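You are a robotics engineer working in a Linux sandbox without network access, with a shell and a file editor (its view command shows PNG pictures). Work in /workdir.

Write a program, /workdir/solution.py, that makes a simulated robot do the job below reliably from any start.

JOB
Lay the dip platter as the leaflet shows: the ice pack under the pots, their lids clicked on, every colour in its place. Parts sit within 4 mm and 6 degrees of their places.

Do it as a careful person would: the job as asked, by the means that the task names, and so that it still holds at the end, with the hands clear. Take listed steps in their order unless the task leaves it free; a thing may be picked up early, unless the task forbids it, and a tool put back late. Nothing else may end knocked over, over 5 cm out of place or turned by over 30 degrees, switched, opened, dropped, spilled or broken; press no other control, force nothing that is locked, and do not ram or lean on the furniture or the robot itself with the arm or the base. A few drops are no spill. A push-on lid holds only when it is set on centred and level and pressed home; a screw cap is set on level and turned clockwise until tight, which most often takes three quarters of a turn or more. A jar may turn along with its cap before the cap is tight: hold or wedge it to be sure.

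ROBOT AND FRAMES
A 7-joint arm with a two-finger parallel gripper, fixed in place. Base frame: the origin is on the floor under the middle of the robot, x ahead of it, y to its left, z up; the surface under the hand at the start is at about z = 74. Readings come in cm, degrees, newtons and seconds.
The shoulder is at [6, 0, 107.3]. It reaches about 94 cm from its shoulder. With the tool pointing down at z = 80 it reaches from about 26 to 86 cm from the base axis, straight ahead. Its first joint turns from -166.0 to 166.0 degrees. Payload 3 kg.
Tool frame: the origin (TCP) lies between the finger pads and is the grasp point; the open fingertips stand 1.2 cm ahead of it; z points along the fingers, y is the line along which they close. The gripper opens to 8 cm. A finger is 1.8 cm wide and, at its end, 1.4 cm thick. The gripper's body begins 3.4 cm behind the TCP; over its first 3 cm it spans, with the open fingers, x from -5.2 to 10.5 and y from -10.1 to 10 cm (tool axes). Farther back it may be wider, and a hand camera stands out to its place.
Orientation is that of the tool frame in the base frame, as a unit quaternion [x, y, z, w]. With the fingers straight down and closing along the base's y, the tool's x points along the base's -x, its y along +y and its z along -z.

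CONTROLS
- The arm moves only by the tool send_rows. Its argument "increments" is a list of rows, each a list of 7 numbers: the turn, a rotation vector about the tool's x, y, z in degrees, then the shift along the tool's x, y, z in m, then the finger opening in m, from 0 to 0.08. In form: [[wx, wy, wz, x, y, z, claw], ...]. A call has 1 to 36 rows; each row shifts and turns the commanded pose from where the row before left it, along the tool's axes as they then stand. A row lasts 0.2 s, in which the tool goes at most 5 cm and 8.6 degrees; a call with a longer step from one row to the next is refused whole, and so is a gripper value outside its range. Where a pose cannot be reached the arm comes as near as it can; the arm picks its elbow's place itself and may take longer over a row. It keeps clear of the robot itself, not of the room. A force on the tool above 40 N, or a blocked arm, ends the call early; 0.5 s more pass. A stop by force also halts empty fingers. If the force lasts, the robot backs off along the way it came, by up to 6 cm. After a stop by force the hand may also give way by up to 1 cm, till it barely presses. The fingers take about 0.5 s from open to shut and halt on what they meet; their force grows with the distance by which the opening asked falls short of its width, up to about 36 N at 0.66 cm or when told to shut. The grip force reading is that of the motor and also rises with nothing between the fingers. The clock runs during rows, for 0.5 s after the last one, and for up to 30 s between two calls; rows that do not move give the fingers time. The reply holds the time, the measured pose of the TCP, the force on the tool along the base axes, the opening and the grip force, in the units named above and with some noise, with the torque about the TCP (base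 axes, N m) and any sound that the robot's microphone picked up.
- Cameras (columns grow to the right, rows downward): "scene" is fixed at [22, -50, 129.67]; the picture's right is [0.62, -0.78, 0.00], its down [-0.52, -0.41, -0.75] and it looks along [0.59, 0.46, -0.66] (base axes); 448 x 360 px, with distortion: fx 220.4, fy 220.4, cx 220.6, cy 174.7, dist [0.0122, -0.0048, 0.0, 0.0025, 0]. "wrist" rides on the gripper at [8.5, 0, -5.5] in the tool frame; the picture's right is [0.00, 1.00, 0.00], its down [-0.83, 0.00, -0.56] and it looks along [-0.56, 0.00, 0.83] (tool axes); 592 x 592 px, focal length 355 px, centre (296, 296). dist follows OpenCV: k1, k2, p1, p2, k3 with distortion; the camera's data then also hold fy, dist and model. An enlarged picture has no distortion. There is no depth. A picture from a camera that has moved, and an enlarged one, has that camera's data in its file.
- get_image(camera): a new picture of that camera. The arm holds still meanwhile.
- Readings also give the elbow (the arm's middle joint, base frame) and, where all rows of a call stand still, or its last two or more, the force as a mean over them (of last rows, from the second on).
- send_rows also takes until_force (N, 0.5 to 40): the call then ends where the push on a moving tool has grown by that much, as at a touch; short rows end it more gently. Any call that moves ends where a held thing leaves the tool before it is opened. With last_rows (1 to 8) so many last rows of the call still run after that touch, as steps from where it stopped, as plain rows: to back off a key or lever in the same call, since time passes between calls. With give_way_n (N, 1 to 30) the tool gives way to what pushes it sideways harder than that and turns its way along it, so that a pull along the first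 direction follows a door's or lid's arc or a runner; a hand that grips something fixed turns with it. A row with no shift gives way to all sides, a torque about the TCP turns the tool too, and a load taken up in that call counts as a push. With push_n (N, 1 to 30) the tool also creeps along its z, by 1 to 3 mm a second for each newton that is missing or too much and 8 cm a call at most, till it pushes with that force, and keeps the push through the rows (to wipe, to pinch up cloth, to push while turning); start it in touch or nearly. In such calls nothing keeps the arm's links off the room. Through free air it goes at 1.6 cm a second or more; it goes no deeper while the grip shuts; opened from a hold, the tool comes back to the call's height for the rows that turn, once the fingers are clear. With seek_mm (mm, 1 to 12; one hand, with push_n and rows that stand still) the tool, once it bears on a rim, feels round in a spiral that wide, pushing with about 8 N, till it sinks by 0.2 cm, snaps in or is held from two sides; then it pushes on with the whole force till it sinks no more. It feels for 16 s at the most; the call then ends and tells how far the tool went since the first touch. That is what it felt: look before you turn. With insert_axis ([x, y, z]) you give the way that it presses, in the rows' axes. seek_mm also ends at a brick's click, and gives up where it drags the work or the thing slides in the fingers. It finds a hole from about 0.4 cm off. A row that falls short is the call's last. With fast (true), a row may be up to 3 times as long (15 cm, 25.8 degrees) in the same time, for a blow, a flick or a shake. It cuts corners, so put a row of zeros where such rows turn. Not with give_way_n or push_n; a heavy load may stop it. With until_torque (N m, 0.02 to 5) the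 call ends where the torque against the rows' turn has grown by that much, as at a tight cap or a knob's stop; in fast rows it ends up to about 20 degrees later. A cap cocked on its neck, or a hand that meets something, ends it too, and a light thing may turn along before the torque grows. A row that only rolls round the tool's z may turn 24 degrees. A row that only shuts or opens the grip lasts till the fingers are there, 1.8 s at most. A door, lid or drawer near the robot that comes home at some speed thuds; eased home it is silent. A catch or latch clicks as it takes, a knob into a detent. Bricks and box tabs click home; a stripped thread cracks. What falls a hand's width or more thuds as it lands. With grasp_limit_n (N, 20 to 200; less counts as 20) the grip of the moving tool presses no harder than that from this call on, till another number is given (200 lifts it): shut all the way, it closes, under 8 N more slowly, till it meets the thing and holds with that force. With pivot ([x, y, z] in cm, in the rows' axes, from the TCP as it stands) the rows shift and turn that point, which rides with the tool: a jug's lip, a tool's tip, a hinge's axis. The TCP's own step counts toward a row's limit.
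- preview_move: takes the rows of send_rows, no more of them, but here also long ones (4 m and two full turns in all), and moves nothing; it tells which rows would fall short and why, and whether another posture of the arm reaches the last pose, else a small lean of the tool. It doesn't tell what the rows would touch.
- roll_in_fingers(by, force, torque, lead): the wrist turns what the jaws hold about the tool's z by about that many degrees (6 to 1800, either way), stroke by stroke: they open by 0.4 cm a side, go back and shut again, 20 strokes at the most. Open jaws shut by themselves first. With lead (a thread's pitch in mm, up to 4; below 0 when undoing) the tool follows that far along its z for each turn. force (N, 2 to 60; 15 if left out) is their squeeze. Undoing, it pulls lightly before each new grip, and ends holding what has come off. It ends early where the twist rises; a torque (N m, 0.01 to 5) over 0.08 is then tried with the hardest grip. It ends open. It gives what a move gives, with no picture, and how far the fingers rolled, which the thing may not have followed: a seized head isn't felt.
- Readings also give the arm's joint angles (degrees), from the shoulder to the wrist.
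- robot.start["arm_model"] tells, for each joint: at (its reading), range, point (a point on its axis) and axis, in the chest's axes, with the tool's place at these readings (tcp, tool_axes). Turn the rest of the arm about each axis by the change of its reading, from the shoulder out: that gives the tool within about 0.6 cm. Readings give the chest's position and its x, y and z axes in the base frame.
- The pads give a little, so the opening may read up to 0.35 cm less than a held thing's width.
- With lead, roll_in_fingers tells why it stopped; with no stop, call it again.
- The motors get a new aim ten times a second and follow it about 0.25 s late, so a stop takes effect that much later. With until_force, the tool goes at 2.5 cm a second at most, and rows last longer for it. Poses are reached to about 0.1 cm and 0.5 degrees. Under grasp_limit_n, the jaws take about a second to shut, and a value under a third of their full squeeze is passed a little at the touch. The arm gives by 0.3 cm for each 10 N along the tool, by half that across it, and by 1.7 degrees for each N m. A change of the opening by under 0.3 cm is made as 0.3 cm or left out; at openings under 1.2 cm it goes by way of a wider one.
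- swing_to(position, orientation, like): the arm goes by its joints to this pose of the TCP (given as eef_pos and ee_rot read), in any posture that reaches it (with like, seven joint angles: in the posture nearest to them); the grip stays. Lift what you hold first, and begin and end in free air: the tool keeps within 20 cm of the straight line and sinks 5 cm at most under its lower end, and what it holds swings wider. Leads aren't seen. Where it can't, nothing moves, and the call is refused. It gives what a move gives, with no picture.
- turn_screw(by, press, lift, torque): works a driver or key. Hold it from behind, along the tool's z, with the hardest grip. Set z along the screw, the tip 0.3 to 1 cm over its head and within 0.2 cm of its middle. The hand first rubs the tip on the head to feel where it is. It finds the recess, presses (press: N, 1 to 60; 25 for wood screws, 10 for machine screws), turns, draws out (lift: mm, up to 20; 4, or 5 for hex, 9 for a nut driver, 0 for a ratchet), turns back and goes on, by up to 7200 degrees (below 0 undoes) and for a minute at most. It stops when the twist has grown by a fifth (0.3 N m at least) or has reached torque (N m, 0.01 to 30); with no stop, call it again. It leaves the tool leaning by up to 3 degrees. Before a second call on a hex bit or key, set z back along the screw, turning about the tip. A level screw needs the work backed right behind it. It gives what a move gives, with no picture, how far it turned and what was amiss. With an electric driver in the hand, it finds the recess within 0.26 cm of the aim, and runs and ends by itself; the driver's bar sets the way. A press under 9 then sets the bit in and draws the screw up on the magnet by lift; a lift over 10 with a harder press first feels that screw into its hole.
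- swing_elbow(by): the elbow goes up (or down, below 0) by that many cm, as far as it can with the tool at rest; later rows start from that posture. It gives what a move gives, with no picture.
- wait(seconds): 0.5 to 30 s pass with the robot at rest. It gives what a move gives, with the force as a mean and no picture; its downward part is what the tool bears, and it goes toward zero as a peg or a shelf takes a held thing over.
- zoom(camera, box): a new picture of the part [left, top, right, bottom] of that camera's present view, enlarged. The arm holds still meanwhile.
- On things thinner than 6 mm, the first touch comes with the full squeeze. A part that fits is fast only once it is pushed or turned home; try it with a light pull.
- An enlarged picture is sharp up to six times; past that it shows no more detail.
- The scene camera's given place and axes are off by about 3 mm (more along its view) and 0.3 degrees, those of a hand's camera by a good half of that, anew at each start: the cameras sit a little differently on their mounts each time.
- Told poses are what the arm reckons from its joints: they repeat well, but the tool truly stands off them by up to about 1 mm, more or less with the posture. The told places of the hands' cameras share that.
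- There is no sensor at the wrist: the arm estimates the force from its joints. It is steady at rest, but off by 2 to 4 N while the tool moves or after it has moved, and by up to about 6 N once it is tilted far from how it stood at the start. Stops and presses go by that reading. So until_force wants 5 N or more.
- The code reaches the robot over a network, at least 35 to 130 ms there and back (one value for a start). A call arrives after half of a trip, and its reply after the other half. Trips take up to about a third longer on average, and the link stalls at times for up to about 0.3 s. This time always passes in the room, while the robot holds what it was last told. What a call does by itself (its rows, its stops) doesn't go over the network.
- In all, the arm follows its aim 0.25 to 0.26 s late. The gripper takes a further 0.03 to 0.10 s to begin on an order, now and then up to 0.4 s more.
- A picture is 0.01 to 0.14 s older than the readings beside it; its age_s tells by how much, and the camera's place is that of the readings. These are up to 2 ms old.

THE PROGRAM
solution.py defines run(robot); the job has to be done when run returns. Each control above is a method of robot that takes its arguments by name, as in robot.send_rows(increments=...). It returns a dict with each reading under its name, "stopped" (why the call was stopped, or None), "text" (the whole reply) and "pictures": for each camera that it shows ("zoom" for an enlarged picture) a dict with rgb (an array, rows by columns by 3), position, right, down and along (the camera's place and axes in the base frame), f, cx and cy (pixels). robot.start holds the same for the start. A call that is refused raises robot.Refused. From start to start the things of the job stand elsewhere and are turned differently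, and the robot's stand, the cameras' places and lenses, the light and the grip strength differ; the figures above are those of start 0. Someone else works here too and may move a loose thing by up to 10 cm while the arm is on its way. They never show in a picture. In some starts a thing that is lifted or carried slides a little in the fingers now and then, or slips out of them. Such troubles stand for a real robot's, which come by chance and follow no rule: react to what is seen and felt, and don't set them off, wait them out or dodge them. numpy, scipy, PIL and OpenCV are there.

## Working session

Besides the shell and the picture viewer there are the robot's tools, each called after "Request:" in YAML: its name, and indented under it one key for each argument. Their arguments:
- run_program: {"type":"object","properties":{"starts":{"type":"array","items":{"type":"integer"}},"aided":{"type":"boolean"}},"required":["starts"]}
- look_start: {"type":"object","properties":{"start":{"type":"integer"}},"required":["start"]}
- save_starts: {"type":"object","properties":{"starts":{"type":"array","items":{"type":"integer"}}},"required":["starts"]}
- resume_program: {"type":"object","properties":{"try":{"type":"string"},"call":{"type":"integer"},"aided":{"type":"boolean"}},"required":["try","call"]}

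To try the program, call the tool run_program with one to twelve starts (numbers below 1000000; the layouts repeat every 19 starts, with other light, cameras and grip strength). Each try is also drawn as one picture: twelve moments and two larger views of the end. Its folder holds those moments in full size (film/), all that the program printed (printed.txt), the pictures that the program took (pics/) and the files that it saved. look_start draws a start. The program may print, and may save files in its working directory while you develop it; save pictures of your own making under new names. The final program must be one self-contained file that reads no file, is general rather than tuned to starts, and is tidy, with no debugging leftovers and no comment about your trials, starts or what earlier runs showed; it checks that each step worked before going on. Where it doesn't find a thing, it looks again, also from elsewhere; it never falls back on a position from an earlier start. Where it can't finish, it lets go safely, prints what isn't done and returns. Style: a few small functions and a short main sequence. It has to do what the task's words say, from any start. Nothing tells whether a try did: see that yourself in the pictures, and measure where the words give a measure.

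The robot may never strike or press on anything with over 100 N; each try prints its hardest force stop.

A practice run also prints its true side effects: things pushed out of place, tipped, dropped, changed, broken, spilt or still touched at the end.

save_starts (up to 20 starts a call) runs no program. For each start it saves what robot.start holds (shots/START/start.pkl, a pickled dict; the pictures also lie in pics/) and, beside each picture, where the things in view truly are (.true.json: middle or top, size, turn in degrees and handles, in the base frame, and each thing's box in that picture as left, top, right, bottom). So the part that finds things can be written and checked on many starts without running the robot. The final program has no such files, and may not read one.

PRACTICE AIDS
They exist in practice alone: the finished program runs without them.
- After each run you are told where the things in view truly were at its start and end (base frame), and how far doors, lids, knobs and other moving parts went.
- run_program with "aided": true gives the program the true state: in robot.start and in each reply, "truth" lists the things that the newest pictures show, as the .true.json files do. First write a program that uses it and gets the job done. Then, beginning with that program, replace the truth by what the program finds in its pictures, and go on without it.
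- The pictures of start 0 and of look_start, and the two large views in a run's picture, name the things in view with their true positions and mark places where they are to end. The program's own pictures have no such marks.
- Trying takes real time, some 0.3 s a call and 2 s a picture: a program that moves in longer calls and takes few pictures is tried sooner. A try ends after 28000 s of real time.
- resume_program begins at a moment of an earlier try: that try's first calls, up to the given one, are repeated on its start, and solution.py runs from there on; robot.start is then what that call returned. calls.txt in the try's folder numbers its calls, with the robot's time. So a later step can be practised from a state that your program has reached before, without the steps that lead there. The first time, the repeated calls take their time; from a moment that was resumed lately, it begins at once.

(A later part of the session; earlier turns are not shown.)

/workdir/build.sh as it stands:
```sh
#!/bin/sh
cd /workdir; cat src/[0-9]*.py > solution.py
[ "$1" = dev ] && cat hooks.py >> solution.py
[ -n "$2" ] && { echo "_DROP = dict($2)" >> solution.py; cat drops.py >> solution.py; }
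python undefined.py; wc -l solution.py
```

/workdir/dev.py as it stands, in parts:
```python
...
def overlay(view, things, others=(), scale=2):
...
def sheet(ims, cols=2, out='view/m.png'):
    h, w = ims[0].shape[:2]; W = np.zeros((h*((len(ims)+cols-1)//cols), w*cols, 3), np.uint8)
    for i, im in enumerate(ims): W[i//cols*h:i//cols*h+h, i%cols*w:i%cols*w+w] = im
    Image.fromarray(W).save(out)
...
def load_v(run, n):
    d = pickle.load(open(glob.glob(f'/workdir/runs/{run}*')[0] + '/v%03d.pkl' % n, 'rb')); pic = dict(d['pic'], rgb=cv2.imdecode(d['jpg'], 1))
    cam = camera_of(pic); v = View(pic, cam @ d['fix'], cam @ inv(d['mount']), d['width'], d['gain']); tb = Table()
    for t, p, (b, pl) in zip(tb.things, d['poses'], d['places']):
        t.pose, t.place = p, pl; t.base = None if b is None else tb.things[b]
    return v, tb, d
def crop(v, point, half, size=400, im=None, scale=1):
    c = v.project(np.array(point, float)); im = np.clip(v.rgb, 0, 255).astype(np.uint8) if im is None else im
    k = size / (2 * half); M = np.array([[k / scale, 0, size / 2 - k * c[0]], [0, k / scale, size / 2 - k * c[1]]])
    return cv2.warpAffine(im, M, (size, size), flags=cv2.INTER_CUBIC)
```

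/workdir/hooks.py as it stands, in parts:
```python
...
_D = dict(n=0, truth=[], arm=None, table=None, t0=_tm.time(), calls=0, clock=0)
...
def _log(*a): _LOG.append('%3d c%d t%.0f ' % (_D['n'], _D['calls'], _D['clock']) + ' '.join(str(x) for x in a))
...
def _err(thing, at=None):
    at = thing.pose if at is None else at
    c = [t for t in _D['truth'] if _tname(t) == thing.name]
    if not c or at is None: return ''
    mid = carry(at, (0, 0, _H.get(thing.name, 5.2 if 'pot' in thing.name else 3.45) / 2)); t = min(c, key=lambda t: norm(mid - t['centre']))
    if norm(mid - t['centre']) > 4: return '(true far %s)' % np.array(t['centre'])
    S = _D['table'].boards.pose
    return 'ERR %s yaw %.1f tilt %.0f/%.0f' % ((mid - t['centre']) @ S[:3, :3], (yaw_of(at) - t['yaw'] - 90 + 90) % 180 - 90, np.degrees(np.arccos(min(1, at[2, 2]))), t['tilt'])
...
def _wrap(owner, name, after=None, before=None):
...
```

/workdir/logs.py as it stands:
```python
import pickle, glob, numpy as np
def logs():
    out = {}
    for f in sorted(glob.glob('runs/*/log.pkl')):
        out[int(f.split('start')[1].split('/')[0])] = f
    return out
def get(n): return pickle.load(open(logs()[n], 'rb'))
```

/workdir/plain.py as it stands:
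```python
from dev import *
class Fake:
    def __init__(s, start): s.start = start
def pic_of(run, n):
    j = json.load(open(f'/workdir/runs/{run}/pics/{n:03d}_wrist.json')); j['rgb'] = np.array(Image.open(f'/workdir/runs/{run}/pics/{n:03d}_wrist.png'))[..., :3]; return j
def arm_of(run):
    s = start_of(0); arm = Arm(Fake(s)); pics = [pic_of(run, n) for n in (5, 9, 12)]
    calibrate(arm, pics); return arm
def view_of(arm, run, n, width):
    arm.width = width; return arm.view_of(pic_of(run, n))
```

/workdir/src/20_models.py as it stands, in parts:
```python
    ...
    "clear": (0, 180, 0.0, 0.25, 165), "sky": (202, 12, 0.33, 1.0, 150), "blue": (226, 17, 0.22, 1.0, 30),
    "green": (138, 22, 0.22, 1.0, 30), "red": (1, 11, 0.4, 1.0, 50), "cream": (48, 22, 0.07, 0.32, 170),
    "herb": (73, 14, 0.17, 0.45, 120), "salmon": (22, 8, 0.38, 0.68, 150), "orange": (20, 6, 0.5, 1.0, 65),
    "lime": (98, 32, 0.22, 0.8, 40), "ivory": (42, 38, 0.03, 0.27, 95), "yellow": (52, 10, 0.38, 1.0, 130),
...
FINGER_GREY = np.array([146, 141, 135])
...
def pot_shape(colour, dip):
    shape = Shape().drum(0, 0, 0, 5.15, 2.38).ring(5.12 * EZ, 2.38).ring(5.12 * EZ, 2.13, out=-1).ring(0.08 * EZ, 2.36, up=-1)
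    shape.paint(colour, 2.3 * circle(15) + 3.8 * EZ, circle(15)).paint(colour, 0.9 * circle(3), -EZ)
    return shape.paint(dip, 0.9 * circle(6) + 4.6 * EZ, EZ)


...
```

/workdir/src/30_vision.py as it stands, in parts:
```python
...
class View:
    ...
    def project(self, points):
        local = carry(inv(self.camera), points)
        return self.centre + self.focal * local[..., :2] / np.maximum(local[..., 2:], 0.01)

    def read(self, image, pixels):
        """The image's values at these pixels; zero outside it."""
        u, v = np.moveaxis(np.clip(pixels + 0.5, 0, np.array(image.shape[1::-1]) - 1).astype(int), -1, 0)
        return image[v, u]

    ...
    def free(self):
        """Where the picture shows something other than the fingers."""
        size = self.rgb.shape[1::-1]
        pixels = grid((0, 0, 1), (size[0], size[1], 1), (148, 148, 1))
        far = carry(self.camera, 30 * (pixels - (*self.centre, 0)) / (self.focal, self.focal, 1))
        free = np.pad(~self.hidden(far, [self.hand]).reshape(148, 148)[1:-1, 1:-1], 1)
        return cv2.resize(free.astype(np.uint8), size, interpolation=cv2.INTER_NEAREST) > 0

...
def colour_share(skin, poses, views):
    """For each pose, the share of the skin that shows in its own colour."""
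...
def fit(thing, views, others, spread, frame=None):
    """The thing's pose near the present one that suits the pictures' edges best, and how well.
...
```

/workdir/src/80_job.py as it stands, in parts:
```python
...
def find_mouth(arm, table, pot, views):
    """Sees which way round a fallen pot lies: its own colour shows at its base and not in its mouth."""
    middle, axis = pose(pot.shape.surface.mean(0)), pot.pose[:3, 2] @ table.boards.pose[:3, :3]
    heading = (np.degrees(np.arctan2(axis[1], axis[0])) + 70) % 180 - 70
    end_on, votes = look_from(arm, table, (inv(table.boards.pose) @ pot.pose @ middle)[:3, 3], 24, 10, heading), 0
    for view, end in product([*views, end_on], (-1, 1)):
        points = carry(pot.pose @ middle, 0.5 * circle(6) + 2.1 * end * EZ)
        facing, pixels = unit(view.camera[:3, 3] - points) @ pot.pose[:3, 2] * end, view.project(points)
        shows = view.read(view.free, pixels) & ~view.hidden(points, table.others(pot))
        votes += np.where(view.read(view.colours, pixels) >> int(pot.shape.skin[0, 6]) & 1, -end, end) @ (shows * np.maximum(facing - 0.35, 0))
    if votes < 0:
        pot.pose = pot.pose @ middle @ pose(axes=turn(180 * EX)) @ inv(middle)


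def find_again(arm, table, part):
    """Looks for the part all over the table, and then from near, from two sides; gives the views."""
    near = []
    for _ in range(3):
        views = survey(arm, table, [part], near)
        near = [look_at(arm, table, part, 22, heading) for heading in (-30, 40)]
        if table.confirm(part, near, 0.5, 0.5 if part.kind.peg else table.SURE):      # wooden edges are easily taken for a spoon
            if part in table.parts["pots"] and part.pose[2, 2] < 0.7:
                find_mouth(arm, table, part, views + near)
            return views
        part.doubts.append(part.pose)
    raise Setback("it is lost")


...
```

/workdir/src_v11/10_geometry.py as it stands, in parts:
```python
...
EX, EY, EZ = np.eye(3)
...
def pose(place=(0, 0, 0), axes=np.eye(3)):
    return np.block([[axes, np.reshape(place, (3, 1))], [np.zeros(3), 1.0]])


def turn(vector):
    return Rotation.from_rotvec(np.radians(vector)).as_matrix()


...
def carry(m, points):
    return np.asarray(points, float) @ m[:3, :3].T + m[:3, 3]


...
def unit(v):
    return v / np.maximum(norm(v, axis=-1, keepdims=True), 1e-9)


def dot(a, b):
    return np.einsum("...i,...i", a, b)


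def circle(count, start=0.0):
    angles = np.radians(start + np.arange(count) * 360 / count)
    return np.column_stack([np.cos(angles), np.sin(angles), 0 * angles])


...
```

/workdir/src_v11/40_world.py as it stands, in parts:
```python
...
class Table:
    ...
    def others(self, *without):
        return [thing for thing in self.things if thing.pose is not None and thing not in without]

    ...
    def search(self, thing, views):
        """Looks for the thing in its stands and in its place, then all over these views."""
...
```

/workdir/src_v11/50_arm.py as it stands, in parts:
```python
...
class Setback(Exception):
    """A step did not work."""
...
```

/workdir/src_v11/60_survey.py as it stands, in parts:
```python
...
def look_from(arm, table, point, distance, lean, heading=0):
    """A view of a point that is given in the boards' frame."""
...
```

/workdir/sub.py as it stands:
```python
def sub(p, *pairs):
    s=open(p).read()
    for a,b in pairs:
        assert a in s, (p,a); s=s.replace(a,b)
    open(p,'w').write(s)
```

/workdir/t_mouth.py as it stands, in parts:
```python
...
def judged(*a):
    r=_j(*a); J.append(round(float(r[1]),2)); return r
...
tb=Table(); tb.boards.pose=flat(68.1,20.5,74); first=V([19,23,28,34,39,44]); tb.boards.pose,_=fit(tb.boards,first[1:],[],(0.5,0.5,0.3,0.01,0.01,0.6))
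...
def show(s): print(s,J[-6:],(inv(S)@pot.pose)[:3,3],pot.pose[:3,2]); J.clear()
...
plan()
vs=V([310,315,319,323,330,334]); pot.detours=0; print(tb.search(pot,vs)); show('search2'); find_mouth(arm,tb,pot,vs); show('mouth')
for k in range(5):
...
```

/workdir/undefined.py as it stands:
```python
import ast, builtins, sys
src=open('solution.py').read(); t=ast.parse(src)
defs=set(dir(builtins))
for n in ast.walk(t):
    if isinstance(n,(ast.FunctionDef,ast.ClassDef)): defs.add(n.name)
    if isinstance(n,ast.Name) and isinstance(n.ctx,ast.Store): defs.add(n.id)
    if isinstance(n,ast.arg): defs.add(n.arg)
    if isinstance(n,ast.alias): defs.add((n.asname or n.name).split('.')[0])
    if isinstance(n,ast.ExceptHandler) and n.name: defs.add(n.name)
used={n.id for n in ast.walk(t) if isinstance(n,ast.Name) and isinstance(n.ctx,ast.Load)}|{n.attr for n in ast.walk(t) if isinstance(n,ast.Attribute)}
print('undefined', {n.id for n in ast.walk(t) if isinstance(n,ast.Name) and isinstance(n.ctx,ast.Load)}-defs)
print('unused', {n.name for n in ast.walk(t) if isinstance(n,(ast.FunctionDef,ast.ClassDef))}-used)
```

```bash
cd /workdir && cat > t_m2.py <<'E'
exec(open('t_mouth.py').read().split("vs=V([244")[0])
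vs=V([310,319,334,303]); pot.pose=S@pose((-20,-9,5.15),turn(180*EY))
for k in range(4): pot.pose,s=fit(pot,vs,tb.others(pot),(1.2/(k+1),1.2/(k+1),.05,.1,.1,8))
print(s); show('up')
print([float(round(fit(pot,[v],tb.others(pot),[.02]*6)[1],2)) for v in vs],[float(colour_share(pot.shape.skin,pot.pose[None],[v]).round(2)[0]) for v in vs])
sheet([crop(v,carry(pot.pose,2.6*EZ),h,300,overlay(v,[pot],tb.others(pot),2),2) for h,v in zip((70,70,70,170),vs)],4)
for v in vs: print(cv2.cvtColor(v.read(v.rgb,v.project(carry(pot.pose,pot.shape.skin[15:18,:3])))[None],cv2.COLOR_RGB2HSV)[0].mean(0))
true=pot.pose; vs=V([310,315,319,323,330,334]); print(judged(pot,true,vs,tb.others(pot),[.1]*6)[1])
for k in range(2): pot.pose=true@pose(5.15*EZ,turn(180*EX)); J.clear(); print(tb.search(pot,vs),J); show('s')
E
python t_m2.py
```

```text
0.24012085832086097
up [] [-20.86  -8.88   5.19] [-0.  0. -1.]
[0.06, 0.08, 0.29, 0.29] [0.0, 0.1, 0.0, 0.13]
[114.15   0.5  115.81]
[ 31.81   0.34 129.44]
[109.72   0.42 139.1 ]
[89.23  0.42 85.56]
0.13434900057763396
False [0.14, 0.13, 0.21, 0.29, 0.24, 0.29, 0.25, 0.26, 0.21, 0.27, 0.25, 0.26, 0.27, 0.27, 0.22, 0.24, 0.19, 0.22, 0.16, 0.25]
s [0.22, 0.24, 0.19, 0.22, 0.16, 0.25] [-20.86  -8.88   0.04] [ 0. -0.  1.]
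False [0.14, 0.13, 0.17, 0.21, 0.26, 0.19, 0.32, 0.33, 0.15, 0.32, 0.26, 0.23, 0.23, 0.23, 0.28, 0.19, 0.26, 0.17, 0.17]
s [0.23, 0.28, 0.19, 0.26, 0.17, 0.17] [-20.86  -8.88   0.04] [ 0. -0.  1.]
```

View /workdir/view/m.png

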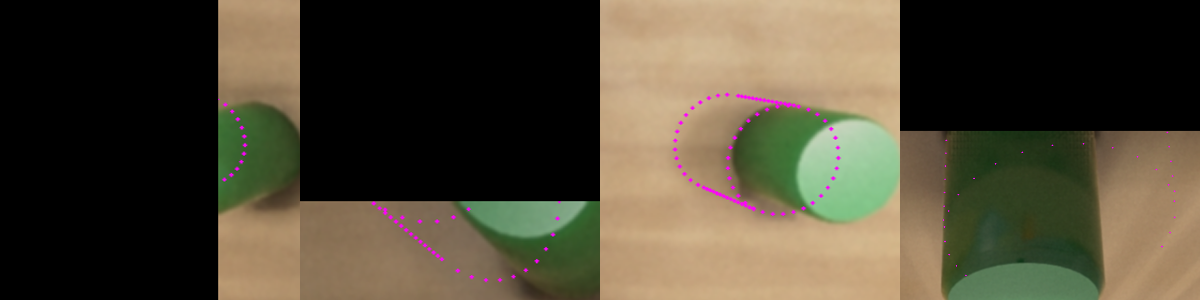

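```bash
cd /workdir && sed -i 's/(-20,-9,5.15)/(-20,-6,5.15)/; s/1.2\/(k+1),1.2\/(k+1)/.4,.4/' t_m2.py && python t_m2.py
```

```text
0.5892718800314727
up [] [-20.35  -5.98   5.17] [-0. -0. -1.]
[0.67, 0.24, 0.61, 0.61] [0.0, 0.0, 0.14, 0.23]
[112.17   0.52 112.14]
[127.34   0.28 156.37]
[122.54   0.25 203.41]
[119.3    0.29 144.13]
0.34829673915051373
False [0.14, 0.29, 0.25, 0.3, 0.28, 0.3, 0.35, 0.33, 0.15, 0.18, 0.31, 0.3, 0.22, 0.23, 0.2, 0.25, 0.24, 0.17, 0.15]
s [0.23, 0.2, 0.25, 0.24, 0.17, 0.15] [-20.35  -5.98   0.02] [0. 0. 1.]
False [0.14, 0.29, 0.27, 0.22, 0.25, 0.22, 0.26, 0.21, 0.26, 0.25, 0.28, 0.26, 0.29, 0.25, 0.17, 0.27, 0.18, 0.29]
s [0.29, 0.25, 0.17, 0.27, 0.18, 0.29] [-20.35  -5.98   0.02] [0. 0. 1.]
```

```bash
cd /workdir && cat > t_m4.py <<'E'
exec(open('t_m2.py').read().split("sheet(")[0])
def hs(v,P): 
    ok=v.read(v.free,v.project(P)); return cv2.cvtColor(v.read(v.rgb,v.project(P))[None],cv2.COLOR_RGB2HSV)[0][ok]
for v in vs:
  for z in (3.8,2.6,1.2):
    P=carry(pot.pose,2.3*circle(15)+z*EZ); N=circle(15)@pot.pose[:3,:3].T; P=P[dot(v.camera[:3,3]-P,N)>0]; h=hs(v,P); print(z,h[:,0].round(),h[:,1:].mean(0) if len(h) else '')
E
python t_m4.py; head -c 900 t_wb4.py
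```

```text
0.5892718800314727
up [] [-20.35  -5.98   5.17] [-0. -0. -1.]
[0.67, 0.24, 0.61, 0.61] [0.0, 0.0, 0.14, 0.23]
3.8 [ 73.  96. 101.  93.  91.  86.  62.] [ 0.48 87.69]
2.6 [105. 108. 100.  97.  90.  55.] [ 0.49 94.84]
1.2 [109. 104.  97.] [ 0.52 96.98]
3.8 [60. 79. 81. 68. 66.] [ 0.45 71.03]
2.6 [72. 84. 83. 79. 81.] [ 0.48 79.61]
1.2 [ 97.  99.  93. 105.] [ 0.51 81.7 ]
3.8 [65. 48. 72. 91. 97. 92. 79.] [  0.46 100.8 ]
2.6 [ 87.  62.  84.  97. 100. 100.  96.] [  0.48 109.23]
1.2 [ 92.  65.  98. 108. 110. 108. 103.] [  0.49 116.66]
3.8 [89. 99. 99. 80. 48.] [ 0.52 58.53]
2.6 [82. 90. 85. 84. 81. 52.] [ 0.48 65.84]
1.2 [ 76. 117.  87.  85.  80.  58.] [ 0.46 68.09]
from dev import *
rows=pickle.load(open('wb.pkl','rb')); names=list(COLOURS)
def look(c,gain,name):
    v=View.__new__(View); v.rgb=np.float32(c*gain)[None]; v.glare=255*np.float32(gain.min())
    h=cv2.cvtColor(np.minimum(v.rgb,v.glare),cv2.COLOR_RGB2HSV)[0]
    return v.colours[0,:,names.index(name)].mean(), h
for name in sys.argv[1:]:
    S=sorted(((*look(r[5]['',name],FINGER_GREY/r[2],name),r[0]) for r in rows if len(r[5].get(('',name),()))),key=lambda s:s[0])
    A=np.vstack([s[1] for s in S]); A[:,0]=(A[:,0]+90)%360-90
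    print(name,COLOURS[name],'all: hue',np.percentile(A[:,0],(3,25,50,75,97)).round(),'sat',np.percentile(A[:,1],(3,25,50,75,97)))
    for q,h,st in S[:4]: print('   ',st,'%.2f'%q,'n',len(h),'hue',np.percentile((h[:,0]+90)%360-90,(15,50,85)).round(),'sat',np.percentile(h[:,1],(15,50,85)),'val',np.percentile(h[:,2],(15,50,85)).round())
```

```bash
cd /workdir && python - <<'E'
exec(open('sub.py').read())
sub('src/20_models.py',('"green": (138, 22, 0.22, 1.0, 30)','"green": (126, 34, 0.2, 1.0, 30)'),('0.9 * circle(3), -EZ','0.9 * circle(5), -EZ'))
E
python t_m2.py | cut -c1-200; python t_mouth.py | tail -8
```

```text
0.5892718800314727
up [] [-20.35  -5.98   5.17] [-0. -0. -1.]
[0.67, 0.24, 0.61, 0.61] [0.25, 0.0, 0.23, 0.46]
[110.89   0.51 112.64]
[128.06   0.26 160.11]
[122.7    0.25 203.58]
[121.28   0.3  151.24]
0.4691255314194164
True [0.14, 0.56, 0.56, 0.44, 0.48, 0.48, 0.48, 0.43, 0.57, 0.36, 0.56, 0.31, 0.56, 0.57]
s [0.57, 0.36, 0.56, 0.31, 0.56, 0.57] [-20.43  -6.04  -0.  ] [-0.  0.  1.]
True [0.13, 0.56, 0.57, 0.46, 0.42, 0.42, 0.42, 0.34, 0.28, 0.41, 0.36, 0.4, 0.32, 0.55, 0.57]
s [0.41, 0.36, 0.4, 0.32, 0.55, 0.57] [-20.43  -6.04  -0.  ] [-0.  0.  1.]
confirm [0.72, 0.71, 0.65] [  2.07 -30.3    3.2 ] [-0.99 -0.12  0.  ]
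mouth [] [  2.07 -30.3    3.2 ] [-0.99 -0.12  0.  ]
mouth [] [  2.07 -30.3    3.2 ] [-0.99 -0.12  0.  ]
  plan (True, 36, array([  7.,   3., -22.]), array([-45.,  37.,  37.]), array([-0.18,  0.18,  0.97]))
True
search2 [0.42, 0.28, 0.23, 0.36, 0.58, 0.57] [-20.43  -6.03  -0.  ] [0. 0. 1.]
mouth [] [-20.43  -6.03  -0.  ] [0. 0. 1.]
  plan (False, -1, array([-4., -0.,  0.]), array([60., -0.,  0.]), array([0., 0., 1.]))
```

```bash
cd /workdir && python - <<'E'
exec(open('sub.py').read())
sub('src/80_job.py',('if part in table.parts["pots"] and part.pose[2, 2] < 0.7:','if part in table.parts["pots"]:'),('Sees which way round a fallen pot lies:','Sees which way round a pot is:'))
E
python t_mouth.py | tail -6; cat > t_m5.py <<'E'
from dev import *
seen=set(); res={}
for r in sorted(glob.glob('runs/0[2-4]*'),reverse=True):
    run=os.path.basename(r); st=int(run.split('start')[1])
    if st in seen or not os.path.exists(r+'/v012.pkl'): continue
    seen.add(st)
    try: L=[load_v(run,n) for n in range(4,10)]; tb=load_v(run,11)[1]
    except Exception: continue
    vs=[l[0] for l in L]; g=FINGER_GREY/np.median(np.vstack([v.rgb[-120:][~v.free[-120:]] for v in [load_v(run,n)[0] for n in (1,2,3)]]),0)
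    for v,l in zip(vs,L): v.rgb=v.rgb*np.float32(g); v.glare=255*np.float32((g*l[2]['gain']).min())
    for pot in tb.parts['pots']:
        if pot.pose is None: continue
        a=b=0
        for view in vs:
            P=carry(pot.pose,0.5*circle(6)+4.7*EZ); px=view.project(P); w=view.read(view.free,px)*np.maximum(unit(view.camera[:3,3]-P)@pot.pose[:3,2]-.35,0)
            a+=(view.read(view.colours,px)>>int(pot.shape.skin[0,6])&1)@w; b+=w.sum()
        res.setdefault(pot.name,[]).append((round(float(a/max(b,1e-6)),2),st))
for k,v in res.items(): print(k,len(v),sorted(v)[-4:])
E
python t_m5.py
```

```text
mouth [] [  2.07 -30.3    3.2 ] [-0.99 -0.12  0.  ]
  plan (True, 36, array([  7.,   3., -22.]), array([-45.,  37.,  37.]), array([-0.18,  0.18,  0.97]))
True
search2 [0.42, 0.28, 0.23, 0.36, 0.58, 0.57] [-20.43  -6.03  -0.  ] [0. 0. 1.]
mouth [] [-20.43  -6.03  -0.  ] [0. 0. 1.]
  plan (False, -1, array([-4., -0.,  0.]), array([60., -0.,  0.]), array([0., 0., 1.]))
green pot 59 [(0.1, 107), (0.74, 38), (1.0, 55), (1.0, 315)]
blue pot 59 [(0.0, 312), (0.0, 315), (0.0, 331), (0.0, 340)]
red pot 59 [(0.0, 312), (0.0, 315), (0.0, 331), (0.0, 340)]
```

```bash
cd /workdir && python - <<'E'
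from dev import *
ims=[]
for run in ['044_start315',glob.glob('runs/0[2-4]*start55')[-1][5:],glob.glob('runs/0[2-4]*start38')[-1][5:]]:
    v,_,d=load_v(run,8); tb=load_v(run,11)[1]; pot=tb.parts['pots'][0]
    g=FINGER_GREY/np.median(np.vstack([u.rgb[-120:][~u.free[-120:]] for u in [load_v(run,n)[0] for n in (1,2,3)]]),0); v.rgb*=np.float32(g)
    px=v.project(carry(pot.pose,0.5*circle(6)+4.7*EZ)); print(run,v.read(v.rgb,px).mean(0),cv2.cvtColor(v.read(v.rgb,px)[None],cv2.COLOR_RGB2HSV)[0].mean(0),255*(g*d['gain']).min())
    ims.append(crop(v,carry(pot.pose,4.7*EZ),60,200))
sheet(ims,3)
E
```

```text
044_start315 [153.44 177.85 135.09] [ 94.23   0.24 177.85] 233.4519944297937
027_start55 [150.18 174.97 134.01] [ 96.32   0.24 174.97] 201.27795443306476
023_start38 [178.62 212.23 153.44] [ 94.3    0.28 212.23] 210.33038520502615
```

```bash
cd /workdir && python - <<'E'
exec(open('sub.py').read())
sub('src/20_models.py',('"herb": (73, 14,','"herb": (82, 23,'),('"green": (126, 34, 0.2,','"green": (126, 34, 0.18,'))
sub('src/80_job.py',
('''    end_on, votes = look_from(arm, table, (inv(table.boards.pose) @ pot.pose @ middle)[:3, 3], 24, 10, heading), 0
''','''    end_on = look_from(arm, table, (inv(table.boards.pose) @ pot.pose @ middle)[:3, 3], 24, 10, heading)
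    (own, dip), votes = 1 << pot.shape.skin[[0, -1], 6].astype(int), 0
'''),
('view.read(view.colours, pixels) >> int(pot.shape.skin[0, 6]) & 1, -end, end)','view.read(view.colours, pixels) & (own | dip) == own, -end, end)'))
sub('t_m5.py',('(view.read(view.colours,px)>>int(pot.shape.skin[0,6])&1)','(view.read(view.colours,px)>>int(pot.shape.skin[0,6])&~(view.read(view.colours,px)>>int(pot.shape.skin[-1,6]))&1)'))
sub('t_mouth.py',("show('search2'); ","show('search2'); dev.look_from=lambda *a: V([303])[0]; "))
E
grep -n "COLOURS.values" src/60_survey.py | cut -c1-150; python t_mouth.py | tail -8;  python t_m5.py; cat t_leaf.py | head -20
```

```text
68:    known = np.array([list(COLOURS.values())[int(thing.shape.skin[-1, 6])] for thing in things])
  plan (True, 36, array([  7.,   3., -22.]), array([-45.,  37.,  37.]), array([-0.18,  0.18,  0.97]))
True
search2 [0.57, 0.23, 0.47, 0.37, 0.57, 0.57] [-20.43  -6.03  -0.  ] [-0.  0.  1.]
mouth [] [-20.43  -6.03   5.15] [ 0. -0. -1.]
  plan (True, 53, array([ 4., -0., -0.]), array([19., -0., -0.]), array([ 0., -0., -1.]))
  plan (True, 107, array([-41., -25., -28.]), array([ 90., -53.,  -0.]), array([ 0., -1.,  0.]))
  plan (True, 89, array([90., 30.,  0.]), array([-30.,  22.,  39.]), array([-0.22,  0.13,  0.97]))
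  plan (False, -1, array([ 0., -0., -0.]), array([60., -0.,  0.]), array([0., 0., 1.]))
green pot 59 [(0.0, 312), (0.0, 315), (0.0, 331), (0.0, 340)]
blue pot 59 [(0.0, 312), (0.0, 315), (0.0, 331), (0.0, 340)]
red pot 59 [(0.0, 312), (0.0, 315), (0.0, 331), (0.0, 340)]
exec(open('t_surv.py').read().split("if __name__")[0])
B=boards_shape(); LF=leaflet_shape()
def views(n):
    L=get(n); V,sd=mkviews(L); S=L['S']
    pts=carry(S,B.skin[B.skin[:,6]==0][:,:3]); med=np.median(np.vstack([v.read(v.rgb,v.project(pts))[v.read(v.free,v.project(pts))] for v in V.values()]),0)
    for v in V.values(): v.rgb*=np.float32((136,141,145)/med)
    return L,V,S
if __name__=='__main__':
  ims=[]
  for n in range(29,38):
    L,V,S=views(n); vs=[V[k] for k in ('high0','high1','high2','plat','leaf','right','left')]
    at=S@pose((15,0,0.5),turn(-60*EY))
    c=likely_poses(LF,scatter([at],np.array([3,6,0.1,0,0,8]),6000),vs,np.array([1,1,0.1,0.5,0.5,2]))
    res=sorted([fit(Thing('l',LF,a),vs,[],[.5,.5,.3,1,1,1]) for a in c],key=lambda r:-(r[1] or 0)); p,q=res[0]
    print(n,between(inv(S)@at,inv(S)@p),round(q,2),[round(r[1],2) for r in res])
    v=V['leaf']; g=grid((12,22,0),(-1,-22,0),(260,880,1)).reshape(880,260,3).transpose(1,0,2)
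    ims.append(cv2.remap(v.rgb,v.project(carry(p,g)).astype(np.float32),None,cv2.INTER_CUBIC).clip(0,255).astype(np.uint8))
  sheet(ims[:8],2)
```

```bash
cd /workdir && cat >> drops.py <<'E'
_la2 = lay_all
def lay_all(arm, table, parts):
    if parts[0].name.split()[-1] == _DROP.get('stop'): raise Setback('stop here')
    if parts[0].name.split()[-1] not in _DROP.get('skip', ''): _la2(arm, table, parts)
E
cat >> hooks.py <<'E'
_wrap(None, 'find_mouth', lambda r, a, t, p, v: _log('MOUTH', 'FLIPPED' if p.pose[:3, 2] @ _D['was'][:3, 2] < 0 else 'kept', _err(p)), lambda a, t, p, v: _D.update(was=p.pose))
E
./build.sh dev "pack=0.5,holder=0.7,pot=1,stop='lid',limit=2000"
```

```text
undefined set()
unused {'__init__', '__getattr__'}
1862 solution.py
```

Request:
run_program:
  starts: [124,125,126,127,128,129]
  aided: true

```text
start 124: the program ran to its end; ended at 1084 s after 485 calls; force stops 0; side effects: none; picture: runs/048_start124/film.png
truly, at the start (base frame, cm): bamboo platter middle [51.3, 52.0, 76.4], turned -45.0 degrees; ice pack middle [28.8, 72.6, 75.7], turned -45.0 degrees; pot holder middle [35.0, 78.8, 77.2], turned -45.0 degrees; blue dip pot middle [71.3, 43.1, 77.4], turned -45.0 degrees; green dip pot middle [76.7, 37.8, 77.4], turned -45.0 degrees; red dip pot middle [86.1, 35.5, 77.2], turned -136.0 degrees; dip spoon middle [86.7, 28.0, 80.4], turned -45.0 degrees; dip spoon middle [81.4, 22.7, 80.4], turned -45.0 degrees; white divider middle [19.8, 72.8, 76.2], turned -45.0 degrees; white divider middle [29.0, 63.6, 76.2], turned -45.0 degrees; white divider middle [17.0, 70.0, 76.2], turned -45.0 degrees; white divider middle [26.2, 60.8, 76.2], turned -45.0 degrees; carrot bundle middle [67.0, 20.8, 76.5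], turned -143.0 degrees; cucumber bundle middle [57.7, 17.0, 75.7], turned -148.0 degrees; red pepper bundle middle [62.4, 27.7, 76.5], turned -45.0 degrees; white radish bundle middle [58.5, 31.6, 76.5], turned -45.0 degrees
truly, at the end (base frame, cm): bamboo platter middle [51.3, 52.0, 76.4], turned -45.0 degrees; ice pack middle [54.9, 55.5, 75.7], turned -46.0 degrees; pot holder middle [54.9, 55.4, 79.4], turned -45.0 degrees; blue dip pot middle [54.9, 55.6, 79.2], turned -131.0 degrees; green dip pot middle [48.6, 61.4, 79.2], turned -8.0 degrees; red dip pot middle [61.1, 49.2, 79.2], turned 114.0 degrees; dip spoon middle [41.6, 29.6, 74.5], turned 45.0 degrees; dip spoon middle [81.4, 22.7, 80.4], turned -45.0 degrees; white divider middle [19.8, 72.8, 76.2], turned -45.0 degrees; white divider middle [29.0, 63.6, 76.2], turned -45.0 degrees; white divider middle [17.0, 70.0, 76.2], turned -45.0 degrees; carrot bundle middle [67.0, 20.8, 76.6], turned -143.0 degrees; cucumber bundle middle [57.7, 17.0, 75.7], turned -148.0 degrees; red pepper bundle middle [62.4, 27.7, 76.6], turned -45.0 degrees; white radish bundle middle [58.5, 31.6, 76.6], turned -45.0 degrees; baby corn bundle middle [72.4, 11.7, 76.5], turned 32.0 degrees
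blue pot: dropped on purpose
green pot: dropped on purpose
red pot: dropped on purpose
Not finished: stop here. Not laid: lid, lid, lid, spoon, spoon, divider, divider, divider, divider, carrot bundle, cucumber bundle, pepper bundle, radish bundle, corn bundle.
pics 101 calls 485 real 1762

start 125: the program ran to its end; ended at 714 s after 323 calls; force stops 0; side effects: none; picture: runs/048_start125/film.png
truly, at the start (base frame, cm): bamboo platter middle [68.1, 20.5, 76.4], turned -90.0 degrees; ice pack middle [66.7, 51.0, 75.7], turned -90.0 degrees; pot holder middle [75.5, 51.0, 77.2], turned -90.0 degrees; blue dip pot middle [75.9, 0.0, 77.4], turned -90.0 degrees; green dip pot middle [75.9, -7.5, 77.4], turned -90.0 degrees; red dip pot middle [78.6, -14.9, 77.4], turned 116.0 degrees; dip spoon middle [76.1, -21.5, 80.4], turned -90.0 degrees; dip spoon middle [68.6, -21.5, 80.4], turned -90.0 degrees; white divider middle [60.5, 44.5, 76.2], turned -90.0 degrees; carrot bundle middle [45.1, -8.7, 75.7], turned -37.0 degrees; cucumber bundle middle [58.7, -21.0, 76.5], turned -90.0 degrees; red pepper bundle middle [47.2, -18.3, 75.7], turned -144.0 degrees; white radish bundle middle [58.7, 1.0, 76.5], turned -90.0 degrees; baby corn bundle middle [58.7, -15.5, 76.5], turned -90.0 degrees; clear pot lid middle [67.6, 0.0, 75.5], turned -90.0 degrees; clear pot lid middle [67.6, -7.5, 75.5], turned -90.0 degrees
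truly, at the end (base frame, cm): bamboo platter middle [68.5, 20.5, 76.4], turned -90.0 degrees; ice pack middle [73.5, 20.5, 75.7], turned -89.0 degrees; pot holder middle [73.3, 20.6, 79.4], turned -90.0 degrees; blue dip pot middle [75.9, 0.0, 77.4], turned -90.0 degrees; green dip pot middle [75.9, -7.5, 77.4], turned -90.0 degrees; red dip pot middle [101.4, -2.7, 76.6], turned -165.0 degrees; dip spoon middle [76.1, -21.5, 80.4], turned -90.0 degrees; dip spoon middle [68.6, -21.5, 80.4], turned -90.0 degrees; white divider middle [60.5, 44.5, 76.2], turned -90.0 degrees; carrot bundle middle [45.1, -8.7, 75.7], turned -37.0 degrees; cucumber bundle middle [58.7, -21.0, 76.6], turned -90.0 degrees; red pepper bundle middle [47.2, -18.3, 75.7], turned -144.0 degrees; white radish bundle middle [58.7, 1.0, 76.6], turned -90.0 degrees; baby corn bundle middle [58.7, -15.5, 76.6], turned -90.0 degrees; clear pot lid middle [67.6, 0.0, 75.5], turned -90.0 degrees; clear pot lid middle [67.6, -7.5, 75.5], turned -90.0 degrees
pot holder: dropped on purpose
red pot: dropped on purpose
FAILED the red pot is lost
Not finished: the red pot is lost. Not laid: green pot, blue pot, red pot, lid, lid, lid, spoon, spoon, divider, divider, divider, divider, carrot bundle, cucumber bundle, pepper bundle, radish bundle, corn bundle.
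pics 69 calls 323 real 1242

start 126: the program ran to its end; ended at 840 s after 393 calls; force stops 0; side effects: none; picture: runs/048_start126/film.png
truly, at the start (base frame, cm): bamboo platter middle [68.1, 5.5, 76.4], turned -90.0 degrees; ice pack middle [66.7, 36.0, 75.7], turned -90.0 degrees; pot holder middle [75.5, 36.0, 77.2], turned -90.0 degrees; blue dip pot middle [75.4, -13.6, 77.4], turned -140.0 degrees; green dip pot middle [75.9, -22.5, 77.4], turned -90.0 degrees; red dip pot middle [77.8, -30.4, 77.4], turned -30.0 degrees; dip spoon middle [76.1, -36.5, 80.4], turned -90.0 degrees; dip spoon middle [68.6, -36.5, 80.4], turned -90.0 degrees; white divider middle [60.5, 42.5, 76.2], turned -90.0 degrees; white divider middle [60.5, 29.5, 76.2], turned -90.0 degrees; white divider middle [56.5, 42.5, 76.2], turned -90.0 degrees; white divider middle [56.5, 29.5, 76.2], turned -90.0 degrees; carrot bundle middle [58.7, -25.0, 76.5], turned -90.0 degrees; cucumber bundle middle [59.2, -37.7, 76.5], turned -2.0 degrees; red pepper bundle middle [46.1, -21.2, 75.7], turned -70.0 degrees; white radish bundle middle [58.7, -14.0, 76.5], turned -90.0 degrees
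truly, at the end (base frame, cm): bamboo platter middle [67.8, 5.5, 76.4], turned -90.0 degrees; ice pack middle [72.9, 5.6, 75.7], turned -91.0 degrees; pot holder middle [72.8, 5.5, 79.4], turned -90.0 degrees; blue dip pot middle [72.9, 5.5, 79.2], turned -135.0 degrees; green dip pot middle [72.9, 14.2, 79.2], turned 23.0 degrees; red dip pot middle [72.7, -3.2, 79.2], turned -34.0 degrees; dip spoon middle [76.1, -36.5, 80.4], turned -90.0 degrees; dip spoon middle [68.6, -36.5, 80.4], turned -90.0 degrees; white divider middle [60.5, 42.5, 76.2], turned -90.0 degrees; white divider middle [60.5, 29.5, 76.2], turned -90.0 degrees; white divider middle [56.5, 42.5, 76.2], turned -90.0 degrees; white divider middle [56.5, 29.5, 76.2], turned -90.0 degrees; carrot bundle middle [58.7, -25.0, 76.6], turned -90.0 degrees; cucumber bundle middle [59.2, -37.7, 76.5], turned -2.0 degrees; red pepper bundle middle [46.1, -21.2, 75.7], turned -70.0 degrees; white radish bundle middle [58.7, -14.0, 76.6], turned -90.0 degrees
pot holder: dropped on purpose
red pot: dropped on purpose
blue pot: dropped on purpose
green pot: dropped on purpose
Not finished: stop here. Not laid: lid, lid, lid, spoon, spoon, divider, divider, divider, divider, carrot bundle, cucumber bundle, pepper bundle, radish bundle, corn bundle.
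pics 78 calls 393 real 1393

start 127: the program ran to its end; ended at 1547 s after 707 calls; force stops 1, the hardest at 45 N; side effects: none; picture: runs/048_start127/film.png
truly, at the start (base frame, cm): bamboo platter middle [68.1, 15.5, 76.4], turned -90.0 degrees; ice pack middle [66.7, 46.0, 75.7], turned -90.0 degrees; pot holder middle [75.5, 46.0, 77.2], turned -90.0 degrees; blue dip pot middle [75.9, -5.0, 77.4], turned -90.0 degrees; green dip pot middle [75.9, -12.5, 77.4], turned -90.0 degrees; red dip pot middle [75.9, -20.0, 77.4], turned -90.0 degrees; dip spoon middle [76.1, -26.5, 80.4], turned -90.0 degrees; dip spoon middle [68.6, -26.5, 80.4], turned -90.0 degrees; white divider middle [60.5, 52.5, 76.2], turned -90.0 degrees; white divider middle [60.5, 39.5, 76.2], turned -90.0 degrees; white divider middle [56.5, 52.5, 76.2], turned -90.0 degrees; white divider middle [56.5, 39.5, 76.2], turned -90.0 degrees; carrot bundle middle [40.4, -15.6, 75.7], turned -122.0 degrees; cucumber bundle middle [58.7, -26.0, 76.5], turned -90.0 degrees; red pepper bundle middle [43.1, -26.4, 75.7], turned 50.0 degrees; white radish bundle middle [58.7, -4.0, 76.5], turned -90.0 degrees
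truly, at the end (base frame, cm): bamboo platter middle [68.1, 15.5, 76.4], turned -90.0 degrees; ice pack middle [73.0, 15.8, 75.7], turned -90.0 degrees; pot holder middle [73.1, 15.6, 79.4], turned -90.0 degrees; blue dip pot middle [73.1, 15.5, 79.2], turned -84.0 degrees; green dip pot middle [73.0, 24.4, 79.2], turned -107.0 degrees; red dip pot middle [73.2, 6.7, 79.2], turned -92.0 degrees; dip spoon middle [76.1, -26.5, 80.4], turned -90.0 degrees; dip spoon middle [68.6, -26.5, 80.4], turned -90.0 degrees; white divider middle [60.5, 52.5, 76.2], turned -90.0 degrees; white divider middle [60.5, 39.5, 76.2], turned -90.0 degrees; white divider middle [56.5, 52.5, 76.2], turned -90.0 degrees; white divider middle [56.5, 39.5, 76.2], turned -90.0 degrees; carrot bundle middle [40.4, -15.6, 75.7], turned -122.0 degrees; cucumber bundle middle [58.7, -26.0, 76.5], turned -90.0 degrees; red pepper bundle middle [43.1, -26.4, 75.7], turned 50.0 degrees; white radish bundle middle [58.7, -4.0, 76.5], turned -90.0 degrees
ice pack: no grasp was free, so it was drawn aside
ice pack: no grasp was free, so it was drawn aside
ice pack: no grasp was free, so it was drawn aside
ice pack: no grasp was free, so it was drawn aside
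ice pack: no grasp was free, so it was drawn aside
ice pack: no grasp was free, so it was drawn aside
ice pack: no grasp was free, so it was drawn aside
ice pack: no grasp was free, so it was drawn aside
ice pack: no grasp was free, so it was drawn aside
pot holder: dropped on purpose
green pot: dropped on purpose
Not finished: stop here. Not laid: lid, lid, lid, spoon, spoon, divider, divider, divider, divider, carrot bundle, cucumber bundle, pepper bundle, radish bundle, corn bundle.
pics 130 calls 707 real 2075

start 128: the program ran to its end; ended at 649 s after 316 calls; force stops 0; side effects: none; picture: runs/048_start128/film.png
truly, at the start (base frame, cm): bamboo platter middle [68.1, 10.5, 76.4], turned -90.0 degrees; ice pack middle [66.7, 41.0, 75.7], turned -90.0 degrees; pot holder middle [75.5, 41.0, 77.2], turned -90.0 degrees; blue dip pot middle [75.9, -10.0, 77.4], turned -90.0 degrees; green dip pot middle [75.9, -17.5, 77.4], turned -90.0 degrees; red dip pot middle [77.8, -25.7, 77.4], turned -104.0 degrees; dip spoon middle [76.1, -31.5, 80.4], turned -90.0 degrees; dip spoon middle [68.6, -31.5, 80.4], turned -90.0 degrees; white divider middle [60.5, 47.5, 76.2], turned -90.0 degrees; white divider middle [60.5, 34.5, 76.2], turned -90.0 degrees; white divider middle [56.5, 47.5, 76.2], turned -90.0 degrees; white divider middle [56.5, 34.5, 76.2], turned -90.0 degrees; carrot bundle middle [55.9, -22.9, 76.5], turned -3.0 degrees; cucumber bundle middle [60.5, -32.3, 76.5], turned -8.0 degrees; red pepper bundle middle [58.7, -14.5, 76.5], turned -90.0 degrees; white radish bundle middle [58.7, -9.0, 76.5], turned -90.0 degrees
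truly, at the end (base frame, cm): bamboo platter middle [68.1, 10.5, 76.4], turned -90.0 degrees; ice pack middle [73.0, 10.5, 75.7], turned -90.0 degrees; pot holder middle [73.1, 10.5, 79.4], turned -90.0 degrees; blue dip pot middle [73.0, 10.4, 79.2], turned -74.0 degrees; green dip pot middle [72.9, 19.3, 79.2], turned 34.0 degrees; red dip pot middle [73.0, 1.7, 79.2], turned 169.0 degrees; dip spoon middle [76.1, -31.5, 80.4], turned -90.0 degrees; dip spoon middle [68.6, -31.5, 80.4], turned -90.0 degrees; white divider middle [60.5, 47.5, 76.2], turned -90.0 degrees; white divider middle [60.5, 34.5, 76.2], turned -90.0 degrees; white divider middle [56.5, 47.5, 76.2], turned -90.0 degrees; white divider middle [56.5, 34.5, 76.2], turned -90.0 degrees; carrot bundle middle [55.9, -22.9, 76.5], turned -3.0 degrees; cucumber bundle middle [60.5, -32.3, 76.5], turned -8.0 degrees; red pepper bundle middle [58.7, -14.5, 76.6], turned -90.0 degrees; white radish bundle middle [58.7, -9.0, 76.6], turned -90.0 degrees
red pot: dropped on purpose
green pot: dropped on purpose
Not finished: stop here. Not laid: lid, lid, lid, spoon, spoon, divider, divider, divider, divider, carrot bundle, cucumber bundle, pepper bundle, radish bundle, corn bundle.
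pics 61 calls 316 real 1184

start 129: the program ran to its end; ended at 1186 s after 579 calls; force stops 0; side effects: none; picture: runs/048_start129/film.png
truly, at the start (base frame, cm): bamboo platter middle [68.1, 10.5, 76.4], turned -90.0 degrees; ice pack middle [66.7, 41.0, 75.7], turned -90.0 degrees; pot holder middle [75.5, 41.0, 77.2], turned -90.0 degrees; blue dip pot middle [75.9, -10.0, 77.4], turned -90.0 degrees; green dip pot middle [81.8, -17.8, 77.0], turned -124.0 degrees; red dip pot middle [75.9, -25.0, 77.4], turned -90.0 degrees; dip spoon middle [76.1, -31.5, 80.4], turned -90.0 degrees; dip spoon middle [68.6, -31.5, 80.4], turned -90.0 degrees; white divider middle [60.5, 47.5, 76.2], turned -90.0 degrees; white divider middle [60.5, 34.5, 76.2], turned -90.0 degrees; white divider middle [56.5, 47.5, 76.2], turned -90.0 degrees; white divider middle [56.5, 34.5, 76.2], turned -90.0 degrees; carrot bundle middle [58.7, -20.0, 76.5], turned -90.0 degrees; cucumber bundle middle [46.4, -28.0, 75.7], turned 102.0 degrees; red pepper bundle middle [44.4, -19.4, 75.7], turned -53.0 degrees; white radish bundle middle [58.7, -9.0, 76.5], turned -90.0 degrees
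truly, at the end (base frame, cm): bamboo platter middle [68.0, 10.5, 76.4], turned -90.0 degrees; ice pack middle [73.2, 10.4, 75.7], turned -89.0 degrees; pot holder middle [73.0, 10.5, 79.4], turned -90.0 degrees; blue dip pot middle [73.0, 10.5, 79.2], turned -50.0 degrees; green dip pot middle [72.9, 19.2, 79.2], turned -103.0 degrees; red dip pot middle [72.9, 1.7, 79.2], turned -79.0 degrees; dip spoon middle [76.1, -31.5, 80.4], turned -90.0 degrees; dip spoon middle [68.6, -31.5, 80.4], turned -90.0 degrees; white divider middle [60.5, 47.5, 76.2], turned -90.0 degrees; white divider middle [60.5, 34.5, 76.2], turned -90.0 degrees; white divider middle [56.5, 47.5, 76.2], turned -90.0 degrees; white divider middle [56.5, 34.5, 76.2], turned -90.0 degrees; carrot bundle middle [58.7, -20.0, 76.5], turned -90.0 degrees; cucumber bundle middle [46.4, -28.0, 75.7], turned 102.0 degrees; red pepper bundle middle [44.4, -19.4, 75.7], turned -53.0 degrees; white radish bundle middle [58.7, -9.0, 76.5], turned -90.0 degrees
ice pack: dropped on purpose
red pot: the fingers did not close on it
red pot: dropped on purpose
blue pot: dropped on purpose
blue pot: the fingers did not close on it
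untangle False [-132.1, -46.9, 132.7, 95.3, 40.2, 55.9, -73.7]
green pot: dropped on purpose
Not finished: stop here. Not laid: lid, lid, lid, spoon, spoon, divider, divider, divider, divider, carrot bundle, cucumber bundle, pepper bundle, radish bundle, corn bundle.
pics 116 calls 579 real 1819
```

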